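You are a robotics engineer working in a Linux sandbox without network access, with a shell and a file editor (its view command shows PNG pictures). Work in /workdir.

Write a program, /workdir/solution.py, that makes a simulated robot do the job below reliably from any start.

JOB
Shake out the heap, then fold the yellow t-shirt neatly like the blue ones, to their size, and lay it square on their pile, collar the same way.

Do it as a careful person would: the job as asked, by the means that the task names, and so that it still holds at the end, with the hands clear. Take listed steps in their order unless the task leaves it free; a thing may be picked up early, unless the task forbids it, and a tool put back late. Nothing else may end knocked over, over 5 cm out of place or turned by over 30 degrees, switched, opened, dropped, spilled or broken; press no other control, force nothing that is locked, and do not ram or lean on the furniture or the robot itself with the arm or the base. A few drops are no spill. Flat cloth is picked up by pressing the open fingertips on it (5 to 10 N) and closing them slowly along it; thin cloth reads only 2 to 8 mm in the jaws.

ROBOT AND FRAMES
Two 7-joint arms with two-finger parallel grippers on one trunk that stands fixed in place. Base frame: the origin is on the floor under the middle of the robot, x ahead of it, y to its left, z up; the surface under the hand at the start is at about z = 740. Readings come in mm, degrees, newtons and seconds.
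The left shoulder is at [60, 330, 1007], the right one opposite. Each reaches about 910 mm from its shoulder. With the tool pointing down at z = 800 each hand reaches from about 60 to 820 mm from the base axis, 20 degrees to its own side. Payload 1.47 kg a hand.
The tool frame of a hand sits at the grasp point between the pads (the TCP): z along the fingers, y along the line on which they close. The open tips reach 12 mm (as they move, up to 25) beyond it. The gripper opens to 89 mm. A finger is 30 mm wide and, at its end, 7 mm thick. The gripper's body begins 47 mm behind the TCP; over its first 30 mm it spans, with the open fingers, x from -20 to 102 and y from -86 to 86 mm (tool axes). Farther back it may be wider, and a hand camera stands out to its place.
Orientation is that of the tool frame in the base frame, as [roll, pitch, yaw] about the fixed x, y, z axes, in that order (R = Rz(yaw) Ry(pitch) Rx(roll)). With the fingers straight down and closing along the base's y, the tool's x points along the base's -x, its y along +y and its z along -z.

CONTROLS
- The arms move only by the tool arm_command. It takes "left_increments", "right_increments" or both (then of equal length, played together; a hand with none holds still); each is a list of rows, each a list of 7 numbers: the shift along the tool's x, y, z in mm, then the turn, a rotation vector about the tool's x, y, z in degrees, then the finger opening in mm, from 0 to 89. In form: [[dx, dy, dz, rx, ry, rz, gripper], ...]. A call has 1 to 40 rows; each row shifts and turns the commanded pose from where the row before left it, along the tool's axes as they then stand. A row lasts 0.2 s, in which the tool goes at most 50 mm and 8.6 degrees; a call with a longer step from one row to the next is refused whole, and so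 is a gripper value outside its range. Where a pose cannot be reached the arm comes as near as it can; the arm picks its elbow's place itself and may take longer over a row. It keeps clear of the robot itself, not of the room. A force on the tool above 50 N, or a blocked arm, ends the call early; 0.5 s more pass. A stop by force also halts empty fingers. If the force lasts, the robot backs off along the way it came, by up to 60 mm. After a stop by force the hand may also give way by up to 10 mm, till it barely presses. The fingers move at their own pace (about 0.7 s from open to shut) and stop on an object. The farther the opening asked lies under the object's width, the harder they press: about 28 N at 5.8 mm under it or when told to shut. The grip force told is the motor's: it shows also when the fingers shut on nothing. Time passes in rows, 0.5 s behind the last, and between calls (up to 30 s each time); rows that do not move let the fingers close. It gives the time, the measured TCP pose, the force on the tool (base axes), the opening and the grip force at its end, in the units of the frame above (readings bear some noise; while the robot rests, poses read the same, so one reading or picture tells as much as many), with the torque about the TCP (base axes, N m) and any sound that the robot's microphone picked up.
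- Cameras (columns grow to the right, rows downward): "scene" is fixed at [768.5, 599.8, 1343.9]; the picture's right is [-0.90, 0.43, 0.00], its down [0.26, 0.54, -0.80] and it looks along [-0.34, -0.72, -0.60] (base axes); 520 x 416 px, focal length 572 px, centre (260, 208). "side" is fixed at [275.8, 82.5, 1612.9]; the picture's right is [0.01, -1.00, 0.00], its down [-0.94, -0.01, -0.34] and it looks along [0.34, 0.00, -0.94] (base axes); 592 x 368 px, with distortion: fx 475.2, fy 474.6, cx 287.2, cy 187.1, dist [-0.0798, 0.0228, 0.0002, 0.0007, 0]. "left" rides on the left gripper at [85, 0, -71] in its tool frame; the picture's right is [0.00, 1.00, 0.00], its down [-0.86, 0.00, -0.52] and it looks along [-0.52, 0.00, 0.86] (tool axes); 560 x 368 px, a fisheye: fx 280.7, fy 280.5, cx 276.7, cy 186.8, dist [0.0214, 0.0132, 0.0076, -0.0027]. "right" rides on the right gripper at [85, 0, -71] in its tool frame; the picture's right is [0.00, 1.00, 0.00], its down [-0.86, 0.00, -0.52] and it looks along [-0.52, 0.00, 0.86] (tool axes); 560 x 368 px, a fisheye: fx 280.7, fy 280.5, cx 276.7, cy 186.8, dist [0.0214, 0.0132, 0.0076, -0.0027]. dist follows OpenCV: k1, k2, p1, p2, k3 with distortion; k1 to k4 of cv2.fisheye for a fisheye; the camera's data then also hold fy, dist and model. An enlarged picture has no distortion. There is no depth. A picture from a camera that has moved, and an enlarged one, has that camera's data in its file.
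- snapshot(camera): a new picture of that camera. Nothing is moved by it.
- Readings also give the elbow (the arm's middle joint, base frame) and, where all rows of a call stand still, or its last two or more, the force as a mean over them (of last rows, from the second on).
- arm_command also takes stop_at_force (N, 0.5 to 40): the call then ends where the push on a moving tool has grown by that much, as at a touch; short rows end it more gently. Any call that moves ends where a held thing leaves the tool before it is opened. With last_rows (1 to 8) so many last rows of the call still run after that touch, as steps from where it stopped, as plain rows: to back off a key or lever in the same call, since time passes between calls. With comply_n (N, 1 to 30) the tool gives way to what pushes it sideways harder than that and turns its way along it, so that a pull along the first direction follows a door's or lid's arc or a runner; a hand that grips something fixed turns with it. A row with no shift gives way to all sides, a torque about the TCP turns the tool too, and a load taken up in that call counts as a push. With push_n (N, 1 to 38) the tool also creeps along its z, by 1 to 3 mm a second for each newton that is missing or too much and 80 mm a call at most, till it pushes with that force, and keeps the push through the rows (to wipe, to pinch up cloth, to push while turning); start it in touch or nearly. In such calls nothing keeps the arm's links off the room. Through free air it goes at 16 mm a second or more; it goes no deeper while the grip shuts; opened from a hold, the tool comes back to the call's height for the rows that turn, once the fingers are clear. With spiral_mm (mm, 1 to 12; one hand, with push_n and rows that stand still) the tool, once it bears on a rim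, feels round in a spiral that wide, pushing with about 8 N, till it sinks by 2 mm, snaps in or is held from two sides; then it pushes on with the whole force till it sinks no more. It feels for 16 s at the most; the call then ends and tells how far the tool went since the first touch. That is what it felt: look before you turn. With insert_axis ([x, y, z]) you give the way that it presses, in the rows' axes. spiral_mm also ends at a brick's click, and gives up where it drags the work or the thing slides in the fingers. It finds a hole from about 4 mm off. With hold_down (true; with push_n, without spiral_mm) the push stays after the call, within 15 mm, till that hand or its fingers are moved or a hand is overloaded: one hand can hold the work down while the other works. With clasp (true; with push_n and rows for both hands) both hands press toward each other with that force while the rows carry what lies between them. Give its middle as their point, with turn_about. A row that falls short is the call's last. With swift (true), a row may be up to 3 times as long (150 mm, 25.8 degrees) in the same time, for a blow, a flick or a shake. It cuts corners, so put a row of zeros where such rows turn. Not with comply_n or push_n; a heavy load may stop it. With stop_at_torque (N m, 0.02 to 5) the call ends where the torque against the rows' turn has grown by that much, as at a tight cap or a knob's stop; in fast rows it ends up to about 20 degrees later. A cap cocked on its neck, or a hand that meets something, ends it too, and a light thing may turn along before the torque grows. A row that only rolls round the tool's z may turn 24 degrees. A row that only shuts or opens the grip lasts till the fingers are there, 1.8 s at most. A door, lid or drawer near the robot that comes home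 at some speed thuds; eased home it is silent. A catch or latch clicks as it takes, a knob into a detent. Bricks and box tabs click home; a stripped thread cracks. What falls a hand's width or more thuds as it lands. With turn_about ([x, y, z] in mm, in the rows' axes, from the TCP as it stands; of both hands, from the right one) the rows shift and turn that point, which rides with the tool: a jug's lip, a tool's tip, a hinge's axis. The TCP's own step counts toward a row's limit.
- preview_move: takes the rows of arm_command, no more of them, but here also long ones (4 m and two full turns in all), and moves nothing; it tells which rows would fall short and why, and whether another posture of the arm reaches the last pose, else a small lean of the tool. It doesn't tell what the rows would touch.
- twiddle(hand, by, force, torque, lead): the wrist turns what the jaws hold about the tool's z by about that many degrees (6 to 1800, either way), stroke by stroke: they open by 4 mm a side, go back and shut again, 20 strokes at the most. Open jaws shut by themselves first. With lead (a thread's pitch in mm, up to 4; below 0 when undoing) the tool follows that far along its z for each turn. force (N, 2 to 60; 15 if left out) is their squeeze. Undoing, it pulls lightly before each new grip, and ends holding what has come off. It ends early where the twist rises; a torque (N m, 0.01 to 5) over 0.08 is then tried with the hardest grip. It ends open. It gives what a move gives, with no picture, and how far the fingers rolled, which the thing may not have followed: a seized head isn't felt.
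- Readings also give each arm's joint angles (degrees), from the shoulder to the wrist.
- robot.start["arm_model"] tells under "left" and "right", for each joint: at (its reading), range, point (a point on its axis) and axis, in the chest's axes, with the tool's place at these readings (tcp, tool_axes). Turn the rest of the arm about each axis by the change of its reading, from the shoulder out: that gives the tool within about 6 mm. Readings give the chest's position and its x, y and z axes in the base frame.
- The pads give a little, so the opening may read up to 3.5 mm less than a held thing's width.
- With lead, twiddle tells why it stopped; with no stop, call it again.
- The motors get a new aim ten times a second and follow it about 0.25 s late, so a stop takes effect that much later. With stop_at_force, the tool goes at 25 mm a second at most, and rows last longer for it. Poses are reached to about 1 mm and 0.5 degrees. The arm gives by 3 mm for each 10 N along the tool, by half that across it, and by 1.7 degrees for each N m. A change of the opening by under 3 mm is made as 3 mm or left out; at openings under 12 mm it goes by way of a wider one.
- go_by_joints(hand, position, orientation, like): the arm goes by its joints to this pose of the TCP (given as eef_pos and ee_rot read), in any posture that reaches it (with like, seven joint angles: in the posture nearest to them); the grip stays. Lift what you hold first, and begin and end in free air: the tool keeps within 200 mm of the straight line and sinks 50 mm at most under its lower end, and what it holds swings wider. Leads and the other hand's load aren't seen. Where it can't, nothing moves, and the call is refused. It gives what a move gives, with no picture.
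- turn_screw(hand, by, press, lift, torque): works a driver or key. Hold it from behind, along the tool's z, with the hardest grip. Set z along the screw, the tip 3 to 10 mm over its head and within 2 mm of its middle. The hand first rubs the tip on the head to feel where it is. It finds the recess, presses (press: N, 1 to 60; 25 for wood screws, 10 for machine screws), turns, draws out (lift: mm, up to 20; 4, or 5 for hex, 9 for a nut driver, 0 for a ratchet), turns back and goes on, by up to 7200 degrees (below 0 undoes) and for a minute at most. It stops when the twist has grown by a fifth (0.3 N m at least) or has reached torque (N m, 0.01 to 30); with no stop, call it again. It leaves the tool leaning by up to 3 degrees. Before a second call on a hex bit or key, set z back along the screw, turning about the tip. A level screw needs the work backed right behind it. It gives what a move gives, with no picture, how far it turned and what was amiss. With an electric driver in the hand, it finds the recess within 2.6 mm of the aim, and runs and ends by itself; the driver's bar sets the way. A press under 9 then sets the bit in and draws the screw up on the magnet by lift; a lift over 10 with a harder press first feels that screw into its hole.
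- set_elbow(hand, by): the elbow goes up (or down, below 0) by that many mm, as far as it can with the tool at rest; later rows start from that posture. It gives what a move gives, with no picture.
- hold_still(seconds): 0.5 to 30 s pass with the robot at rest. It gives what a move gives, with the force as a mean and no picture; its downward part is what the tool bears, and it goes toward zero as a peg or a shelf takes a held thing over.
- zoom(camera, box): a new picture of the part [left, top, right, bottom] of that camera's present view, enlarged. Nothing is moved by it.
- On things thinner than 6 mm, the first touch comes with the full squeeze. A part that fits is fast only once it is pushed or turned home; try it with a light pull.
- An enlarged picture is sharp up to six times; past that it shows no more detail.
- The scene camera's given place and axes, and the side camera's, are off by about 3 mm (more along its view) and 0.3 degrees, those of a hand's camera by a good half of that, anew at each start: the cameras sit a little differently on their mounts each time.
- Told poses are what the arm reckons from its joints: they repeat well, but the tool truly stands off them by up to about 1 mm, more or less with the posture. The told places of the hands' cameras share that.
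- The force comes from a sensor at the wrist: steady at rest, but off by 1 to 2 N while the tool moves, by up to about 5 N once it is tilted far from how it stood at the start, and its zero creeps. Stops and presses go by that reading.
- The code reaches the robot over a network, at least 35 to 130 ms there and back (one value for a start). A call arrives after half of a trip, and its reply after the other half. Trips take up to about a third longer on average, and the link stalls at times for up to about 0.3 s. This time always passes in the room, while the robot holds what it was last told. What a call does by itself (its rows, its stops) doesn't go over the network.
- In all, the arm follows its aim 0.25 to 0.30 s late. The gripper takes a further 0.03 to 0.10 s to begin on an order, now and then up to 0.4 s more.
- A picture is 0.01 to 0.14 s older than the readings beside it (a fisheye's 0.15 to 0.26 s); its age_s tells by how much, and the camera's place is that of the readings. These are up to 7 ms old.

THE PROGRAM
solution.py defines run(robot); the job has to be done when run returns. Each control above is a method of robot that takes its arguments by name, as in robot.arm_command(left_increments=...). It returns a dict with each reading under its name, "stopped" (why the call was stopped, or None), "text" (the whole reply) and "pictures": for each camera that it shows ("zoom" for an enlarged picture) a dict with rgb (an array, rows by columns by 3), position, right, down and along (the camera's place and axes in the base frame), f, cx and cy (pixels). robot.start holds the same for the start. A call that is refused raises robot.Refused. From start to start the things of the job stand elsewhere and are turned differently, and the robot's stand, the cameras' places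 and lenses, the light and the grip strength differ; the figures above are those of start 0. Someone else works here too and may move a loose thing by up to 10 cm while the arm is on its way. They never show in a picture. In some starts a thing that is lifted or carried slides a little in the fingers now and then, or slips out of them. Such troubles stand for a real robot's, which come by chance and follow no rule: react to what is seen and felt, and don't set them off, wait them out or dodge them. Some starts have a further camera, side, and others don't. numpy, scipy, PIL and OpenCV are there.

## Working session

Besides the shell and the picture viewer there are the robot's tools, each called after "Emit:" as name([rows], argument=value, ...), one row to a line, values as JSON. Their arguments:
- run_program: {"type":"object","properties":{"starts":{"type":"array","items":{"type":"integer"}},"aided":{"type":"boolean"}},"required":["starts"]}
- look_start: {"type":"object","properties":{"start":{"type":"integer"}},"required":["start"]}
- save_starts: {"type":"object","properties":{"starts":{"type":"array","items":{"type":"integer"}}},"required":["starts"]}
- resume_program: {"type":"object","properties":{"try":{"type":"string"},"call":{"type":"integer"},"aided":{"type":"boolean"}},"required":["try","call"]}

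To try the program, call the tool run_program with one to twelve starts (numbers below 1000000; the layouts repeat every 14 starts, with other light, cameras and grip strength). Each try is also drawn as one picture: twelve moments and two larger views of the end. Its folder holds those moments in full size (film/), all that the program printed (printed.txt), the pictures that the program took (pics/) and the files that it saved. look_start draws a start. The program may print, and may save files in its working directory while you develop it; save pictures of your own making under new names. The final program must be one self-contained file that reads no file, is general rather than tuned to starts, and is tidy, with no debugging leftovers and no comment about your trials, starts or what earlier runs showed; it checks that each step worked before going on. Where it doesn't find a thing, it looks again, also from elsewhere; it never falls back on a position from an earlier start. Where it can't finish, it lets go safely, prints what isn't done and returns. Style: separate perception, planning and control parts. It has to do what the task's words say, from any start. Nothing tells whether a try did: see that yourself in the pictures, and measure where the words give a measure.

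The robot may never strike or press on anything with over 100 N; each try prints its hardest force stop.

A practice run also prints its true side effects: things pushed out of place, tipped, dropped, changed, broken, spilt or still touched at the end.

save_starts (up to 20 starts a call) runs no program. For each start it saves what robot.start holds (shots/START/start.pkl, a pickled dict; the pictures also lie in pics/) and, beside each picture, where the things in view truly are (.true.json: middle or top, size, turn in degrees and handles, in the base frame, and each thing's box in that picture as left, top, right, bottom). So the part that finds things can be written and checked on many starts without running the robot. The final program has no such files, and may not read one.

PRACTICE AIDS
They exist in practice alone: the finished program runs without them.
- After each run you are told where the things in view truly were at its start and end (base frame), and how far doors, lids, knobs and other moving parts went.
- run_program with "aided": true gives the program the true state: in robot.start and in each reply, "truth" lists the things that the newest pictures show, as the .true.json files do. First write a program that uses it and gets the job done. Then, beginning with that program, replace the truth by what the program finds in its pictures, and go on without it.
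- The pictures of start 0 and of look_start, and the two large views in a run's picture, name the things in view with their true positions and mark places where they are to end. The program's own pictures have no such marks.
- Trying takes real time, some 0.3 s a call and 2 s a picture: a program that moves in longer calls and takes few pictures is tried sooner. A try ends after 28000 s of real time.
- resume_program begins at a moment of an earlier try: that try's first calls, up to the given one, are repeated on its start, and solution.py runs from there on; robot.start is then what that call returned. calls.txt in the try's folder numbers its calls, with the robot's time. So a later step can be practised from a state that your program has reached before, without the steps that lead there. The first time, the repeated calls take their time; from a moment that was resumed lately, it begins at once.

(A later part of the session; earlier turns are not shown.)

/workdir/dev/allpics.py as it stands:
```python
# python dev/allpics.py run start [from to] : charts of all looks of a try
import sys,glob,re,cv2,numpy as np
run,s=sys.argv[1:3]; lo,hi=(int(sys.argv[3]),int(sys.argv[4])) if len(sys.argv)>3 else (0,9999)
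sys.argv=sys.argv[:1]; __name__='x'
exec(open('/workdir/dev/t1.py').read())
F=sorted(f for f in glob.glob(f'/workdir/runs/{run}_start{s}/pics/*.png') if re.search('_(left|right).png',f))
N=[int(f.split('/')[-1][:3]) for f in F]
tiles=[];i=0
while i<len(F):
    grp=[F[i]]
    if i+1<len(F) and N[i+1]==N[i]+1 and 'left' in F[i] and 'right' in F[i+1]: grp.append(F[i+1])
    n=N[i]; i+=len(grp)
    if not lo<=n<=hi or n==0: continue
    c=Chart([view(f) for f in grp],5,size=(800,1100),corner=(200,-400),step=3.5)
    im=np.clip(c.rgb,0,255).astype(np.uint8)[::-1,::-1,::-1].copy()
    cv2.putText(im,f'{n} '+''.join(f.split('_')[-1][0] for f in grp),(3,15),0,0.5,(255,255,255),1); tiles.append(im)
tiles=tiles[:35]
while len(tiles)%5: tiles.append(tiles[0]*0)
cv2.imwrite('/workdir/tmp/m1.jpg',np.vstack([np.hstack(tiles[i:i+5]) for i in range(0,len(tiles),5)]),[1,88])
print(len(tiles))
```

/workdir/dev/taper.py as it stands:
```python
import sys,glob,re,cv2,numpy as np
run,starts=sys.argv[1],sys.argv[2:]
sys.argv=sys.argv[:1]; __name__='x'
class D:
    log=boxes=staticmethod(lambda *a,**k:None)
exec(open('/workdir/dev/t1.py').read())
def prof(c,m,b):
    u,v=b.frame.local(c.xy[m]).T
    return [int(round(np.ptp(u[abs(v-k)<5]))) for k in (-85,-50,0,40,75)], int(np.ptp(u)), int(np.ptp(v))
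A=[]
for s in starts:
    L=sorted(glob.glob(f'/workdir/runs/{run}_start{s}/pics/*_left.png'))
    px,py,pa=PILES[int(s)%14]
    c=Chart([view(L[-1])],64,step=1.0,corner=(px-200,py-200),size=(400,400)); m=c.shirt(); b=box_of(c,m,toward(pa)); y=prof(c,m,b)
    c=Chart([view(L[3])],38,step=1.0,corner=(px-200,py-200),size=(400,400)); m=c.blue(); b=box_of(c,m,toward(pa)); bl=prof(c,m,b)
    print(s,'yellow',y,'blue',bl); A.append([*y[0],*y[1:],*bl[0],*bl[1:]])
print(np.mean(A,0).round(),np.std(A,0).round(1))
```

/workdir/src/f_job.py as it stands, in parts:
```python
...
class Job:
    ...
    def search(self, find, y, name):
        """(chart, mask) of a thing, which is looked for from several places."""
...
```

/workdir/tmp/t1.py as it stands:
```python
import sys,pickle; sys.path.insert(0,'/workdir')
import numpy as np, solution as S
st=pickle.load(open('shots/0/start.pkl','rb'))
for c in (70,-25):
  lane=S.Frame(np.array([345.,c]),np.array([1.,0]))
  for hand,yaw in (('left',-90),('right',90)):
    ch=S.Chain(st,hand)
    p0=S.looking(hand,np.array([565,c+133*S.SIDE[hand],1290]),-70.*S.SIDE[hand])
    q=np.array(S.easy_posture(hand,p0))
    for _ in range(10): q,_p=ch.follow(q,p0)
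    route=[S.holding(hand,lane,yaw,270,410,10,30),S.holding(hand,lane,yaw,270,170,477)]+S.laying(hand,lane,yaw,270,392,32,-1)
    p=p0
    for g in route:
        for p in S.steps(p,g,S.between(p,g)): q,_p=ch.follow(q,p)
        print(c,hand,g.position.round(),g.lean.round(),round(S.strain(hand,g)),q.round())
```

Emit:
run_program(starts=[224,225,226,227,228,229,230,231,232,233,234,235])

```text
start 224: the program ran to its end; ended at 585 s after 283 calls; force stops 0; side effects: none; picture: runs/027_start224/film.png
truly, at the start (base frame, mm): yellow t-shirt middle [555.0, 148.0, 775.0], its own corners (two of the hem, then the upper outer ends) [[562.0, 192.0, 741.0], [582.0, 142.0, 742.0], [564.0, 32.0, 741.0], [497.0, 188.0, 741.0]], the middle of its top edge [554.0, 118.0, 796.0], 18% lying open; napkin middle [619.0, -275.0, 753.0], its own corners [[577.0, -243.0, 741.0], [625.0, -181.0, 743.0], [789.0, -253.0, 741.0], [544.0, -397.0, 741.0]], 41% lying open; folded blue t-shirt middle [652.0, 536.0, 779.0], turned -70.0 degrees; folded blue t-shirt middle [660.0, 545.0, 758.0], turned -72.0 degrees; white laundry board middle [655.0, 542.0, 744.0], turned -71.0 degrees
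truly, at the end (base frame, mm): yellow t-shirt middle [637.0, 538.0, 801.0], its own corners (two of the hem, then the upper outer ends) [[709.0, 589.0, 800.0], [732.0, 536.0, 797.0], [686.0, 551.0, 795.0], [692.0, 530.0, 802.0]], the middle of its top edge [736.0, 585.0, 796.0], 29% lying open
setback: the shirt is not neat: a part sticks out, it is not square
The yellow t-shirt lies folded on the pile.

start 225: the program ran to its end; ended at 326 s after 164 calls; force stops 0; side effects: none; picture: runs/027_start225/film.png
truly, at the start (base frame, mm): yellow t-shirt middle [558.0, 44.0, 772.0], its own corners (two of the hem, then the upper outer ends) [[479.0, 40.0, 741.0], [551.0, 49.0, 741.0], [607.0, -54.0, 741.0], [503.0, 121.0, 741.0]], the middle of its top edge [642.0, 22.0, 745.0], 20% lying open; folded blue t-shirt middle [610.0, 383.0, 779.0], turned -75.0 degrees; folded blue t-shirt middle [620.0, 395.0, 758.0], turned -78.0 degrees; white laundry board middle [614.0, 388.0, 744.0], turned -76.0 degrees; napkin middle [620.0, -375.0, 753.0], its own corners [[577.0, -342.0, 741.0], [625.0, -281.0, 743.0], [789.0, -352.0, 741.0], [544.0, -497.0, 741.0]], 41% lying open
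truly, at the end (base frame, mm): yellow t-shirt middle [592.0, 384.0, 801.0], its own corners (two of the hem, then the upper outer ends) [[676.0, 436.0, 798.0], [679.0, 393.0, 796.0], [631.0, 439.0, 804.0], [630.0, 397.0, 794.0]], the middle of its top edge [695.0, 430.0, 792.0], 28% lying open
The yellow t-shirt lies folded on the pile.

start 226: the program ran to its end; ended at 372 s after 178 calls; force stops 0; side effects: none; picture: runs/027_start226/film.png
truly, at the start (base frame, mm): yellow t-shirt middle [554.0, 148.0, 775.0], its own corners (two of the hem, then the upper outer ends) [[562.0, 192.0, 741.0], [582.0, 142.0, 742.0], [564.0, 33.0, 741.0], [497.0, 188.0, 741.0]], the middle of its top edge [554.0, 119.0, 796.0], 18% lying open; napkin middle [619.0, -275.0, 753.0], its own corners [[577.0, -242.0, 741.0], [625.0, -181.0, 743.0], [789.0, -252.0, 741.0], [544.0, -397.0, 741.0]], 41% lying open
truly, at the end (base frame, mm): yellow t-shirt middle [500.0, 599.0, 800.0], its own corners (two of the hem, then the upper outer ends) [[559.0, 663.0, 797.0], [595.0, 566.0, 794.0], [535.0, 652.0, 799.0], [553.0, 573.0, 802.0]], the middle of its top edge [620.0, 613.0, 790.0], 30% lying open; folded blue t-shirt middle [506.0, 592.0, 779.0], turned -80.0 degrees; folded blue t-shirt middle [526.0, 605.0, 758.0], turned -83.0 degrees; white laundry board middle [527.0, 600.0, 744.0], turned -82.0 degrees
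The yellow t-shirt lies folded on the pile.

start 227: the program ran to its end; ended at 324 s after 165 calls; force stops 0; side effects: none; picture: runs/027_start227/film.png
truly, at the start (base frame, mm): yellow t-shirt middle [554.0, 148.0, 775.0], its own corners (two of the hem, then the upper outer ends) [[562.0, 192.0, 741.0], [582.0, 142.0, 742.0], [564.0, 33.0, 741.0], [497.0, 188.0, 741.0]], the middle of its top edge [554.0, 119.0, 796.0], 18% lying open; napkin middle [619.0, -275.0, 753.0], its own corners [[577.0, -242.0, 741.0], [625.0, -181.0, 743.0], [789.0, -252.0, 741.0], [544.0, -397.0, 741.0]], 41% lying open
truly, at the end (base frame, mm): yellow t-shirt middle [574.0, 575.0, 800.0], its own corners (two of the hem, then the upper outer ends) [[653.0, 628.0, 797.0], [680.0, 545.0, 797.0], [616.0, 627.0, 798.0], [618.0, 556.0, 799.0]], the middle of its top edge [685.0, 605.0, 792.0], 30% lying open; folded blue t-shirt middle [587.0, 570.0, 779.0], turned -79.0 degrees
The yellow t-shirt lies folded on the pile.

start 228: the program ran to its end; ended at 443 s after 219 calls; force stops 0; side effects: none; picture: runs/027_start228/film.png
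truly, at the start (base frame, mm): yellow t-shirt middle [552.0, 26.0, 772.0], its own corners (two of the hem, then the upper outer ends) [[631.0, 31.0, 741.0], [559.0, 22.0, 741.0], [503.0, 124.0, 741.0], [607.0, -51.0, 741.0]], the middle of its top edge [468.0, 48.0, 745.0], 20% lying open; folded blue t-shirt middle [562.0, 430.0, 779.0], turned -116.0 degrees; folded blue t-shirt middle [571.0, 434.0, 758.0], turned -118.0 degrees; white laundry board middle [569.0, 431.0, 744.0], turned -117.0 degrees; napkin middle [620.0, -375.0, 753.0], its own corners [[577.0, -342.0, 741.0], [625.0, -281.0, 743.0], [789.0, -352.0, 741.0], [544.0, -497.0, 741.0]], 41% lying open
truly, at the end (base frame, mm): yellow t-shirt middle [556.0, 442.0, 800.0], its own corners (two of the hem, then the upper outer ends) [[647.0, 418.0, 794.0], [625.0, 380.0, 799.0], [596.0, 464.0, 808.0], [593.0, 403.0, 796.0]], the middle of its top edge [665.0, 407.0, 791.0], 29% lying open; folded blue t-shirt middle [561.0, 430.0, 779.0], turned -116.0 degrees; folded blue t-shirt middle [571.0, 434.0, 758.0], turned -118.0 degrees
The yellow t-shirt lies folded on the pile.

start 229: the program ran to its end; ended at 660 s after 327 calls; force stops 0; side effects: none; picture: runs/027_start229/film.png
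truly, at the start (base frame, mm): yellow t-shirt middle [558.0, 44.0, 772.0], its own corners (two of the hem, then the upper outer ends) [[479.0, 40.0, 741.0], [551.0, 49.0, 741.0], [607.0, -54.0, 741.0], [503.0, 121.0, 741.0]], the middle of its top edge [642.0, 22.0, 745.0], 20% lying open; folded blue t-shirt middle [624.0, 468.0, 779.0], turned -112.0 degrees; folded blue t-shirt middle [633.0, 472.0, 758.0], turned -115.0 degrees; white laundry board middle [630.0, 470.0, 744.0], turned -113.0 degrees; napkin middle [620.0, -375.0, 753.0], its own corners [[577.0, -342.0, 741.0], [625.0, -281.0, 743.0], [789.0, -352.0, 741.0], [544.0, -497.0, 741.0]], 41% lying open
truly, at the end (base frame, mm): yellow t-shirt middle [611.0, 471.0, 800.0], its own corners (two of the hem, then the upper outer ends) [[725.0, 479.0, 795.0], [677.0, 390.0, 797.0], [673.0, 487.0, 802.0], [650.0, 426.0, 795.0]], the middle of its top edge [716.0, 433.0, 793.0], 30% lying open; folded blue t-shirt middle [617.0, 471.0, 779.0], turned -112.0 degrees
setback: the shirt is not neat: a part sticks out
The yellow t-shirt lies folded on the pile.

start 230: the program ran to its end; ended at 404 s after 200 calls; force stops 0; side effects: none; picture: runs/027_start230/film.png
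truly, at the start (base frame, mm): yellow t-shirt middle [552.0, 26.0, 772.0], its own corners (two of the hem, then the upper outer ends) [[631.0, 31.0, 741.0], [559.0, 22.0, 741.0], [503.0, 124.0, 741.0], [607.0, -51.0, 741.0]], the middle of its top edge [468.0, 48.0, 745.0], 20% lying open; folded blue t-shirt middle [550.0, 471.0, 779.0], turned -73.0 degrees; folded blue t-shirt middle [559.0, 483.0, 758.0], turned -76.0 degrees; napkin middle [620.0, -375.0, 753.0], its own corners [[577.0, -342.0, 741.0], [625.0, -281.0, 743.0], [789.0, -352.0, 741.0], [544.0, -497.0, 741.0]], 41% lying open; white laundry board middle [554.0, 477.0, 744.0], turned -75.0 degrees
truly, at the end (base frame, mm): yellow t-shirt middle [539.0, 468.0, 800.0], its own corners (two of the hem, then the upper outer ends) [[613.0, 512.0, 799.0], [634.0, 448.0, 799.0], [569.0, 500.0, 812.0], [590.0, 511.0, 799.0]], the middle of its top edge [649.0, 493.0, 791.0], 29% lying open; folded blue t-shirt middle [546.0, 472.0, 779.0], turned -72.0 degrees; folded blue t-shirt middle [556.0, 483.0, 758.0], turned -75.0 degrees; white laundry board middle [552.0, 478.0, 744.0], turned -74.0 degrees
The yellow t-shirt lies folded on the pile.

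start 231: the program ran to its end; ended at 334 s after 176 calls; force stops 0; side effects: none; picture: runs/027_start231/film.png
truly, at the start (base frame, mm): yellow t-shirt middle [552.0, 26.0, 772.0], its own corners (two of the hem, then the upper outer ends) [[631.0, 31.0, 741.0], [559.0, 22.0, 741.0], [503.0, 124.0, 741.0], [607.0, -51.0, 741.0]], the middle of its top edge [468.0, 48.0, 745.0], 20% lying open; napkin middle [620.0, -375.0, 753.0], its own corners [[577.0, -342.0, 741.0], [625.0, -281.0, 743.0], [789.0, -352.0, 741.0], [544.0, -497.0, 741.0]], 41% lying open; folded blue t-shirt middle [570.0, 446.0, 779.0], turned -74.0 degrees; folded blue t-shirt middle [580.0, 458.0, 758.0], turned -77.0 degrees; white laundry board middle [574.0, 452.0, 744.0], turned -75.0 degrees
truly, at the end (base frame, mm): yellow t-shirt middle [559.0, 439.0, 801.0], its own corners (two of the hem, then the upper outer ends) [[640.0, 487.0, 809.0], [659.0, 412.0, 797.0], [617.0, 432.0, 801.0], [610.0, 434.0, 796.0]], the middle of its top edge [662.0, 483.0, 795.0], 30% lying open; folded blue t-shirt middle [565.0, 444.0, 779.0], turned -76.0 degrees; folded blue t-shirt middle [577.0, 457.0, 758.0], turned -78.0 degrees
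The yellow t-shirt lies folded on the pile.

start 232: the program ran to its end; ended at 289 s after 150 calls; force stops 0; side effects: none; picture: runs/027_start232/film.png
truly, at the start (base frame, mm): yellow t-shirt middle [554.0, 148.0, 775.0], its own corners (two of the hem, then the upper outer ends) [[562.0, 192.0, 741.0], [582.0, 142.0, 742.0], [564.0, 33.0, 741.0], [497.0, 188.0, 741.0]], the middle of its top edge [554.0, 119.0, 796.0], 18% lying open; napkin middle [619.0, -275.0, 753.0], its own corners [[577.0, -242.0, 741.0], [625.0, -181.0, 743.0], [789.0, -252.0, 741.0], [544.0, -397.0, 741.0]], 41% lying open; folded blue t-shirt middle [548.0, 568.0, 779.0], turned -95.0 degrees
truly, at the end (base frame, mm): yellow t-shirt middle [539.0, 575.0, 800.0], its own corners (two of the hem, then the upper outer ends) [[634.0, 633.0, 799.0], [633.0, 537.0, 797.0], [570.0, 590.0, 799.0], [570.0, 534.0, 803.0]], the middle of its top edge [649.0, 554.0, 791.0], 28% lying open; folded blue t-shirt middle [537.0, 572.0, 779.0], turned -95.0 degrees; folded blue t-shirt middle [547.0, 570.0, 758.0], turned -98.0 degrees; white laundry board middle [542.0, 576.0, 744.0], turned -96.0 degrees
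The yellow t-shirt lies folded on the pile.

start 233: the program ran to its end; ended at 552 s after 270 calls; force stops 0; side effects: none; picture: runs/027_start233/film.png
truly, at the start (base frame, mm): yellow t-shirt middle [555.0, 148.0, 775.0], its own corners (two of the hem, then the upper outer ends) [[562.0, 192.0, 741.0], [582.0, 142.0, 742.0], [564.0, 32.0, 741.0], [497.0, 188.0, 741.0]], the middle of its top edge [554.0, 118.0, 796.0], 18% lying open; folded blue t-shirt middle [600.0, 553.0, 779.0], turned -77.0 degrees; folded blue t-shirt middle [611.0, 565.0, 758.0], turned -80.0 degrees; white laundry board middle [605.0, 559.0, 744.0], turned -78.0 degrees; napkin middle [619.0, -275.0, 753.0], its own corners [[577.0, -243.0, 741.0], [625.0, -181.0, 743.0], [789.0, -253.0, 741.0], [544.0, -397.0, 741.0]], 41% lying open
truly, at the end (base frame, mm): yellow t-shirt middle [590.0, 557.0, 800.0], its own corners (two of the hem, then the upper outer ends) [[678.0, 611.0, 799.0], [693.0, 548.0, 797.0], [621.0, 617.0, 799.0], [628.0, 534.0, 801.0]], the middle of its top edge [698.0, 579.0, 794.0], 28% lying open; folded blue t-shirt middle [599.0, 553.0, 779.0], turned -78.0 degrees
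setback: the shirt is not neat: its size is off, a part sticks out, it is not square
The yellow t-shirt lies folded on the pile.

start 234: the program ran to its end; ended at 1337 s after 642 calls; force stops 0; side effects: none; picture: runs/027_start234/film.png
truly, at the start (base frame, mm): yellow t-shirt middle [558.0, 44.0, 772.0], its own corners (two of the hem, then the upper outer ends) [[479.0, 40.0, 741.0], [551.0, 49.0, 741.0], [607.0, -54.0, 741.0], [503.0, 121.0, 741.0]], the middle of its top edge [642.0, 22.0, 745.0], 20% lying open; napkin middle [620.0, -375.0, 753.0], its own corners [[577.0, -342.0, 741.0], [625.0, -281.0, 743.0], [789.0, -352.0, 741.0], [544.0, -497.0, 741.0]], 41% lying open; folded blue t-shirt middle [649.0, 329.0, 779.0], turned -62.0 degrees; folded blue t-shirt middle [655.0, 333.0, 758.0], turned -64.0 degrees; white laundry board middle [651.0, 335.0, 744.0], turned -63.0 degrees
truly, at the end (base frame, mm): yellow t-shirt middle [619.0, 319.0, 801.0], its own corners (two of the hem, then the upper outer ends) [[681.0, 383.0, 799.0], [720.0, 327.0, 802.0], [648.0, 369.0, 806.0], [657.0, 367.0, 798.0]], the middle of its top edge [717.0, 365.0, 791.0], 28% lying open
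setback: the shirt is not neat: it does not lie square on the pile
setback: the shirt is not neat: its size is off, it does not lie square on the pile
The yellow t-shirt lies folded on the pile.

start 235: the program ran to its end; ended at 1007 s after 486 calls; force stops 0; side effects: none; picture: runs/027_start235/film.png
truly, at the start (base frame, mm): yellow t-shirt middle [554.0, 148.0, 775.0], its own corners (two of the hem, then the upper outer ends) [[562.0, 192.0, 741.0], [582.0, 142.0, 742.0], [564.0, 33.0, 741.0], [497.0, 188.0, 741.0]], the middle of its top edge [554.0, 119.0, 796.0], 18% lying open; napkin middle [619.0, -275.0, 753.0], its own corners [[577.0, -242.0, 741.0], [625.0, -181.0, 743.0], [789.0, -252.0, 741.0], [544.0, -397.0, 741.0]], 41% lying open
truly, at the end (base frame, mm): yellow t-shirt middle [622.0, 476.0, 801.0], its own corners (two of the hem, then the upper outer ends) [[708.0, 538.0, 798.0], [709.0, 462.0, 799.0], [673.0, 428.0, 801.0], [660.0, 456.0, 806.0]], the middle of its top edge [728.0, 491.0, 791.0], 28% lying open
setback: no corner of the shirt shows
setback: no corner of the shirt shows
setback: no corner of the shirt shows
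setback: a side's fold came out crooked
setback: the shirt is not neat: a part sticks out
The yellow t-shirt lies folded on the pile.
```

```bash
cd /workdir; python dev/taper.py 027 $(seq 224 235); python dev/endcheck.py 027 $(seq 224 235)
```

```text
224 yellow ([166, 172, 183, 191, 196], 196, 226) blue ([172, 176, 179, 178, 179], 180, 219)
225 yellow ([169, 170, 175, 181, 184], 185, 225) blue ([170, 173, 177, 177, 178], 178, 217)
226 yellow ([179, 179, 184, 189, 188], 193, 236) blue ([173, 176, 179, 180, 180], 180, 222)
227 yellow ([182, 179, 187, 193, 196], 198, 232) blue ([173, 177, 180, 180, 181], 181, 222)
228 yellow ([173, 178, 184, 190, 190], 190, 227) blue ([173, 176, 179, 180, 180], 181, 221)
229 yellow ([176, 180, 190, 201, 209], 209, 228) blue ([172, 176, 180, 180, 180], 181, 221)
230 yellow ([172, 177, 184, 191, 196], 197, 232) blue ([175, 177, 180, 180, 182], 182, 222)
231 yellow ([173, 184, 200, 205, 209], 209, 228) blue ([173, 176, 180, 180, 181], 181, 222)
232 yellow ([173, 174, 183, 186, 189], 190, 229) blue ([173, 177, 180, 179, 180], 181, 221)
233 yellow ([176, 179, 188, 195, 197], 197, 226) blue ([174, 177, 181, 181, 182], 182, 223)
234 yellow ([168, 167, 177, 188, 195], 195, 223) blue ([169, 173, 176, 178, 178], 178, 218)
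235 yellow ([170, 171, 176, 184, 184], 185, 223) blue ([173, 176, 179, 180, 181], 181, 221)
[173. 176. 184. 191. 194. 195. 228. 172. 176. 179. 179. 180. 180. 221.] [4.4 4.8 6.5 6.5 7.9 7.4 3.7 1.6 1.3 1.3 1.1 1.3 1.3 1.7]
224 size 194 221 off [  8. -10.] turn 2.3 out 8 fill 0.9 collar [  1. 104.] uncov 0 creases 2180
225 size 183 220 off [ 5. -8.] turn 3.0 out 8 fill 0.92 collar [ 17. 101.] uncov 0 creases 2220
226 size 189 229 off [  8. -19.] turn 0.6 out 6 fill 0.93 collar [ -9. 112.] uncov 0 creases 1984
227 size 195 227 off [ 9. -7.] turn 1.5 out 9 fill 0.92 collar [  6. 107.] uncov 0 creases 2036
228 size 188 222 off [11. -4.] turn 4.6 out 5 fill 0.93 collar [  9. 105.] uncov 0 creases 2548
229 size 206 222 off [-0. -5.] turn 0.0 out 12 fill 0.88 collar [  2. 104.] uncov 0 creases 2964
230 size 194 226 off [-0. -3.] turn -4.7 out 8 fill 0.91 collar [  5. 104.] uncov 0 creases 3384
231 size 204 223 off [-0. -5.] turn -2.7 out 8 fill 0.9 collar [  9. 104.] uncov 0 creases 3120
232 size 187 223 off [ 8. -7.] turn 1.5 out 5 fill 0.92 collar [-10. 104.] uncov 0 creases 2608
233 size 194 220 off [10. -2.] turn -0.6 out 6 fill 0.92 collar [ -5. 103.] uncov 0 creases 3076
234 size 193 217 off [  0. -30.] turn -2.2 out 12 fill 0.89 collar [ -1. 102.] uncov 0 creases 2892
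235 size 183 218 off [2. 0.] turn -3.2 out 6 fill 0.93 collar [  5. 101.] uncov 0 creases 2436
```

View /workdir/tmp/m1.jpg

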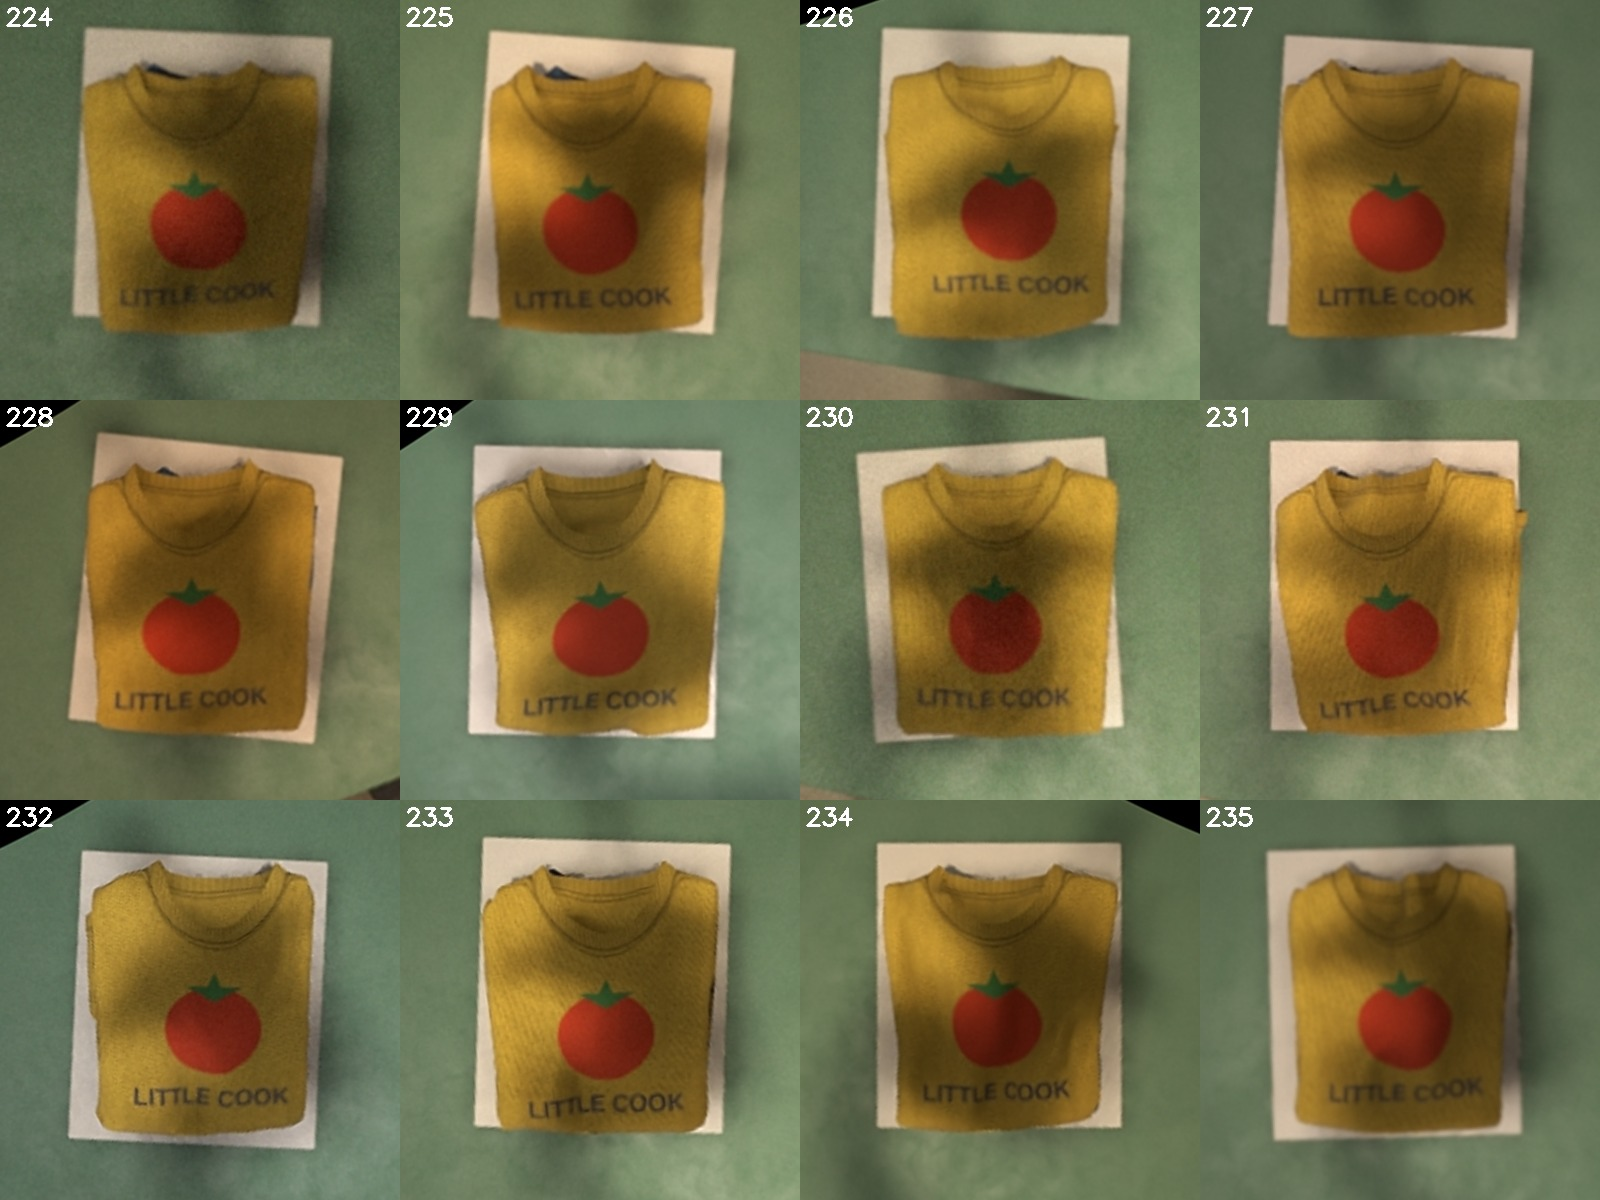

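```bash
cd /workdir; python dev/rejects.py 027 224 229 233 234 235 231
```

```text
224/162 201x225 o15 f0.88 c-3 [592.  16.] 0.7 14
224/278 190x227 o4 f0.91 c6 [580.  14.] -0.5 14
224/297 191x225 o4 f0.93 c4 [792. 594.] 21.3 14
224/317 221x251 o9 f0.90 c6 [482. 486.] 21.6 14
224/324 221x254 o10 f0.89 c-5 [633. 540.] 21.9 14
224/327 194x221 o8 f0.90 c1 [638. 541.] 22.3 64
229/147 180x220 o8 f0.92 c2 [591. -22.] -1.1 14
229/167 183x225 o11 f0.91 c-0 [835. 384.] -22.1 14
229/178 183x225 o11 f0.91 c-1 [835. 384.] -22.0 14
229/313 199x220 o6 f0.90 c-2 [535. -24.] 177.0 14
229/325 200x222 o9 f0.89 c3 [542. -30.] -28.8 14
229/344 201x223 o9 f0.89 c3 [830. 383.] -21.8 14
229/373 206x222 o12 f0.88 c2 [619. 470.] -22.0 64
233/149 212x227 o20 f0.85 c-11 [598.  19.] 3.3 14
233/265 194x219 o6 f0.91 c-5 [563.  13.] -4.7 14
233/284 193x221 o6 f0.92 c-7 [791. 596.] 12.9 14
233/303 222x251 o8 f0.91 c-7 [481. 539.] 13.1 14
233/311 222x251 o7 f0.91 c-6 [592. 561.] 12.5 14
233/314 194x220 o6 f0.92 c-5 [596. 562.] 12.4 64
234/146 188x221 o4 f0.92 c-7 [588.  -8.] 0.4 14
234/158 188x224 o5 f0.92 c-2 [595. -13.] 23.2 14
234/178 186x226 o5 f0.93 c1 [770. 385.] 28.8 14
234/198 217x250 o6 f0.93 c4 [505. 246.] 19.1 14
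234/206 217x250 o6 f0.93 c4 [640. 312.] 18.6 14
234/209 191x219 o6 f0.93 c4 [643. 314.] 18.7 64
234/219 217x248 o6 f0.93 c0 [642. 312.] 18.7 14
234/399 195x214 o5 f0.93 c-7 [536. -18.] -177.3 14
234/411 196x215 o5 f0.92 c-7 [542. -39.] 32.2 14
234/430 200x219 o7 f0.91 c-2 [772. 387.] 31.0 14
234/449 236x247 o11 f0.89 c-3 [511. 254.] 24.1 14
234/456 235x246 o11 f0.89 c-7 [637. 316.] 24.4 14
234/459 207x216 o9 f0.90 c-4 [640. 317.] 24.4 64
234/469 235x246 o11 f0.89 c-3 [639. 315.] 24.6 14
234/642 186x222 o4 f0.93 c3 [588. -10.] -0.6 14
234/653 185x223 o3 f0.94 c3 [592. -15.] 23.3 14
234/672 186x224 o6 f0.93 c4 [772. 384.] 28.2 14
234/690 220x248 o15 f0.88 c1 [492. 254.] 25.9 14
234/697 220x248 o15 f0.88 c0 [618. 314.] 25.6 14
234/700 193x217 o12 f0.89 c-1 [622. 315.] 25.8 64
235/386 188x224 o7 f0.93 c8 [558.  15.] 179.3 14
235/398 225x191 o11 f0.91 c9 [573.  13.] -73.5 14
235/492 189x226 o8 f0.88 c14 [584.  21.] -6.0 14
235/511 190x226 o8 f0.90 c15 [816. 517.] 11.2 14
235/530 209x251 o8 f0.92 c9 [510. 459.] 7.7 14
235/537 209x251 o8 f0.92 c5 [625. 478.] 7.6 14
235/540 183x218 o6 f0.93 c5 [629. 480.] 7.8 64
231/145 203x221 o5 f0.91 c3 [550.  -3.] 173.2 14
231/158 207x219 o10 f0.90 c6 [557.  -1.] 21.2 14
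231/178 203x225 o10 f0.90 c8 [817. 512.] 15.9 14
231/209 204x223 o8 f0.90 c9 [565. 445.] 13.3 64
```

View /workdir/tmp/m1.jpg

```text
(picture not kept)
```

```bash
cd /workdir; cat > dev/tabs.py <<'E'
import sys,re,json,numpy as np,glob
for run,ss in (('024',[100,101,102,103,104,105,106,107,108,111,112,113]),):
  for s in ss:
    L=open(f'/workdir/runs/{run}_start{s}/log.txt').read().split('\n'); last=None; k=0
    for l in L:
        m=re.search(r'\| (\[\[.*?\]\]) (\[.*?\]) ([\d.]+) (\d+)',l)
        if m: last=m
        if 'CENTRED' in l: k=0
        n=re.search(r'NEAT \[(.*?),(.*?)\] (\S+) size (\S+) (\S+) .* out (\S+)',l)
        if n:
            k+=1
            a=np.radians(float(n[3])); U=np.array([np.cos(a),np.sin(a)]); A=np.array([-U[1],U[0]])
            P=np.array(json.loads(last[1])); loc=(P[:,:2]-[float(n[1]),float(n[2])])@np.array([A,U]).T
            print(s,k,'head',n[3],'w',n[4],'out',n[6],'hem',loc[:2].round().astype(int).tolist(),'cuffs',loc[2:].round().astype(int).tolist(),'z',(P[:,2]-740).astype(int).tolist())
E
python dev/tabs.py
```

```text
100 1 head 178 w 191 out 3.58 hem [[19, -11], [-19, 0]] cuffs [[-19, 39], [11, 30]] z [1, 1, 13, 22]
100 2 head 14.05 w 192 out 5.81 hem [[24, -10], [-21, -5]] cuffs [[-16, 35], [13, 26]] z [1, 1, 8, 19]
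100 3 head 10.08 w 193 out 5.1 hem [[25, -10], [-20, -4]] cuffs [[-16, 37], [15, 27]] z [1, 1, 8, 17]
100 4 head 9.56 w 194 out 8.51 hem [[29, 96], [-30, 91]] cuffs [[-16, 42], [13, 32]] z [55, 61, 60, 66]
101 1 head -4.35 w 191 out 7.5 hem [[36, -17], [-40, -22]] cuffs [[-23, 19], [-5, 25]] z [1, 1, 3, 16]
101 2 head 12.1 w 193 out 8.8 hem [[37, -18], [-40, -21]] cuffs [[-23, 20], [-5, 25]] z [1, 1, 3, 15]
101 3 head 7.55 w 192 out 8.77 hem [[47, 88], [-47, 79]] cuffs [[-24, 24], [-9, 25]] z [57, 59, 54, 67]
102 1 head -180 w 194 out 3.81 hem [[36, -6], [-26, -3]] cuffs [[-4, 34], [-1, 33]] z [1, 1, 23, 2]
102 2 head -32 w 188 out 4.05 hem [[33, -2], [-26, -17]] cuffs [[-6, 28], [-2, 24]] z [1, 1, 14, 2]
102 3 head -26 w 190 out 5 hem [[34, -4], [-28, -20]] cuffs [[-6, 27], [-3, 24]] z [1, 1, 18, 2]
102 4 head -27 w 192 out 5.39 hem [[29, 81], [-47, 78]] cuffs [[-6, 34], [-3, 34]] z [60, 59, 66, 54]
103 1 head -3.84 w 181 out 4.56 hem [[30, 1], [-24, 6]] cuffs [[21, 26], [18, 28]] z [1, 1, 22, 25]
103 2 head -22 w 182 out 4.5 hem [[31, 0], [-23, 2]] cuffs [[21, 26], [18, 27]] z [1, 1, 20, 23]
103 3 head -23 w 191 out 10.86 hem [[32, 66], [-55, 71]] cuffs [[25, 23], [21, 27]] z [59, 51, 65, 70]
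104 1 head 175 w 195 out 4.39 hem [[40, -19], [-17, -4]] cuffs [[20, 35], [-31, 32]] z [2, 1, 27, 16]
104 2 head 22 w 198 out 5 hem [[46, -19], [-19, -7]] cuffs [[18, 34], [-32, 30]] z [1, 1, 23, 10]
104 3 head 18.41 w 198 out 8.49 hem [[46, -21], [-15, -1]] cuffs [[23, 38], [-28, 35]] z [2, 2, 17, 11]
104 4 head 13.74 w 197 out 6.45 hem [[50, 98], [-25, 88]] cuffs [[24, 39], [-30, 38]] z [59, 57, 65, 57]
105 1 head 174 w 199 out 4.42 hem [[16, -16], [-23, 2]] cuffs [[24, 45], [-26, 28]] z [1, 1, 14, 17]
105 2 head 21 w 201 out 4.42 hem [[11, -17], [-36, -1]] cuffs [[15, 42], [-33, 26]] z [1, 1, 14, 11]
105 3 head 16.51 w 200 out 5.12 hem [[12, -14], [-35, 5]] cuffs [[18, 48], [-32, 32]] z [2, 1, 11, 13]
105 4 head 14.73 w 208 out 11.32 hem [[39, 111], [-40, 93]] cuffs [[19, 51], [-30, 36]] z [57, 58, 62, 60]
106 1 head 177 w 179 out 3.85 hem [[-7, 3], [-21, 4]] cuffs [[14, 41], [-62, 36]] z [1, 1, 13, 10]
106 2 head -12.91 w 182 out 7.68 hem [[-4, -8], [-19, -9]] cuffs [[22, 30], [-55, 27]] z [1, 1, 9, 1]
106 3 head -5.08 w 182 out 6.2 hem [[-5, -9], [-19, -9]] cuffs [[20, 32], [-56, 28]] z [1, 1, 10, 1]
106 4 head -10.52 w 184 out 7.4 hem [[3, 76], [-30, 59]] cuffs [[18, 38], [-58, 37]] z [62, 60, 63, 60]
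107 1 head 179 w 191 out 7.24 hem [[3, -3], [-22, 17]] cuffs [[8, 41], [14, 32]] z [1, 1, 8, 33]
107 2 head 17.24 w 195 out 9.72 hem [[-5, -8], [-32, 14]] cuffs [[2, 38], [7, 26]] z [1, 1, 4, 31]
107 3 head 13.55 w 195 out 9.83 hem [[-5, -9], [-30, 18]] cuffs [[2, 40], [9, 31]] z [1, 1, 4, 32]
107 4 head 13.74 w 194 out 8.6 hem [[13, 86], [-47, 87]] cuffs [[3, 51], [11, 34]] z [61, 61, 58, 81]
108 1 head -0.29 w 188 out 3.66 hem [[9, -28], [-21, -4]] cuffs [[30, 45], [30, 24]] z [1, 1, 11, 18]
108 2 head 25 w 186 out 3.47 hem [[12, -32], [-21, -7]] cuffs [[30, 47], [30, 23]] z [1, 1, 7, 10]
108 3 head 33 w 184 out 2.89 hem [[10, -37], [-21, -8]] cuffs [[27, 48], [28, 23]] z [1, 1, 6, 6]
108 4 head 34 w 192 out 14.26 hem [[18, 84], [-38, 83]] cuffs [[36, 52], [33, 27]] z [60, 63, 66, 63]
111 1 head -3.98 w 194 out 2.74 hem [[48, -16], [-23, 33]] cuffs [[31, 52], [-22, 29]] z [2, 3, 3, 23]
111 2 head 5.17 w 199 out 6.12 hem [[50, -20], [-24, 31]] cuffs [[29, 52], [-25, 29]] z [1, 2, 1, 18]
111 3 head 5.68 w 205 out 7.63 hem [[62, 65], [-40, 67]] cuffs [[24, 60], [-29, 28]] z [57, 51, 56, 63]
112 1 head 1.27 w 184 out 6.71 hem [[21, -1], [-23, -9]] cuffs [[43, 39], [-21, 41]] z [2, 1, 15, 19]
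112 2 head 19.91 w 186 out 5.32 hem [[22, -4], [-23, -9]] cuffs [[46, 39], [-19, 39]] z [1, 1, 8, 17]
112 3 head 16.74 w 191 out 6.85 hem [[34, 81], [-46, 86]] cuffs [[46, 43], [-21, 41]] z [57, 58, 59, 64]
113 1 head 171 w 213 out 13.25 hem [[-12, -8], [-54, 3]] cuffs [[-3, 56], [-22, 63]] z [1, 1, 10, 1]
113 1 head 178 w 189 out 9 hem [[31, -19], [-17, -18]] cuffs [[-6, 37], [15, 38]] z [1, 1, 22, 17]
113 2 head 19.37 w 187 out 8.06 hem [[37, -20], [-16, -21]] cuffs [[-5, 32], [18, 36]] z [1, 1, 17, 17]
113 3 head 13.76 w 189 out 8.42 hem [[36, -22], [-16, -20]] cuffs [[-3, 32], [19, 35]] z [1, 1, 17, 11]
113 4 head 15.09 w 193 out 8.72 hem [[48, 96], [-25, 102]] cuffs [[-3, 38], [21, 38]] z [57, 58, 65, 61]
```

```bash
cd /workdir; python dev/allpics.py 027 235 14 380
```

```text
30
```

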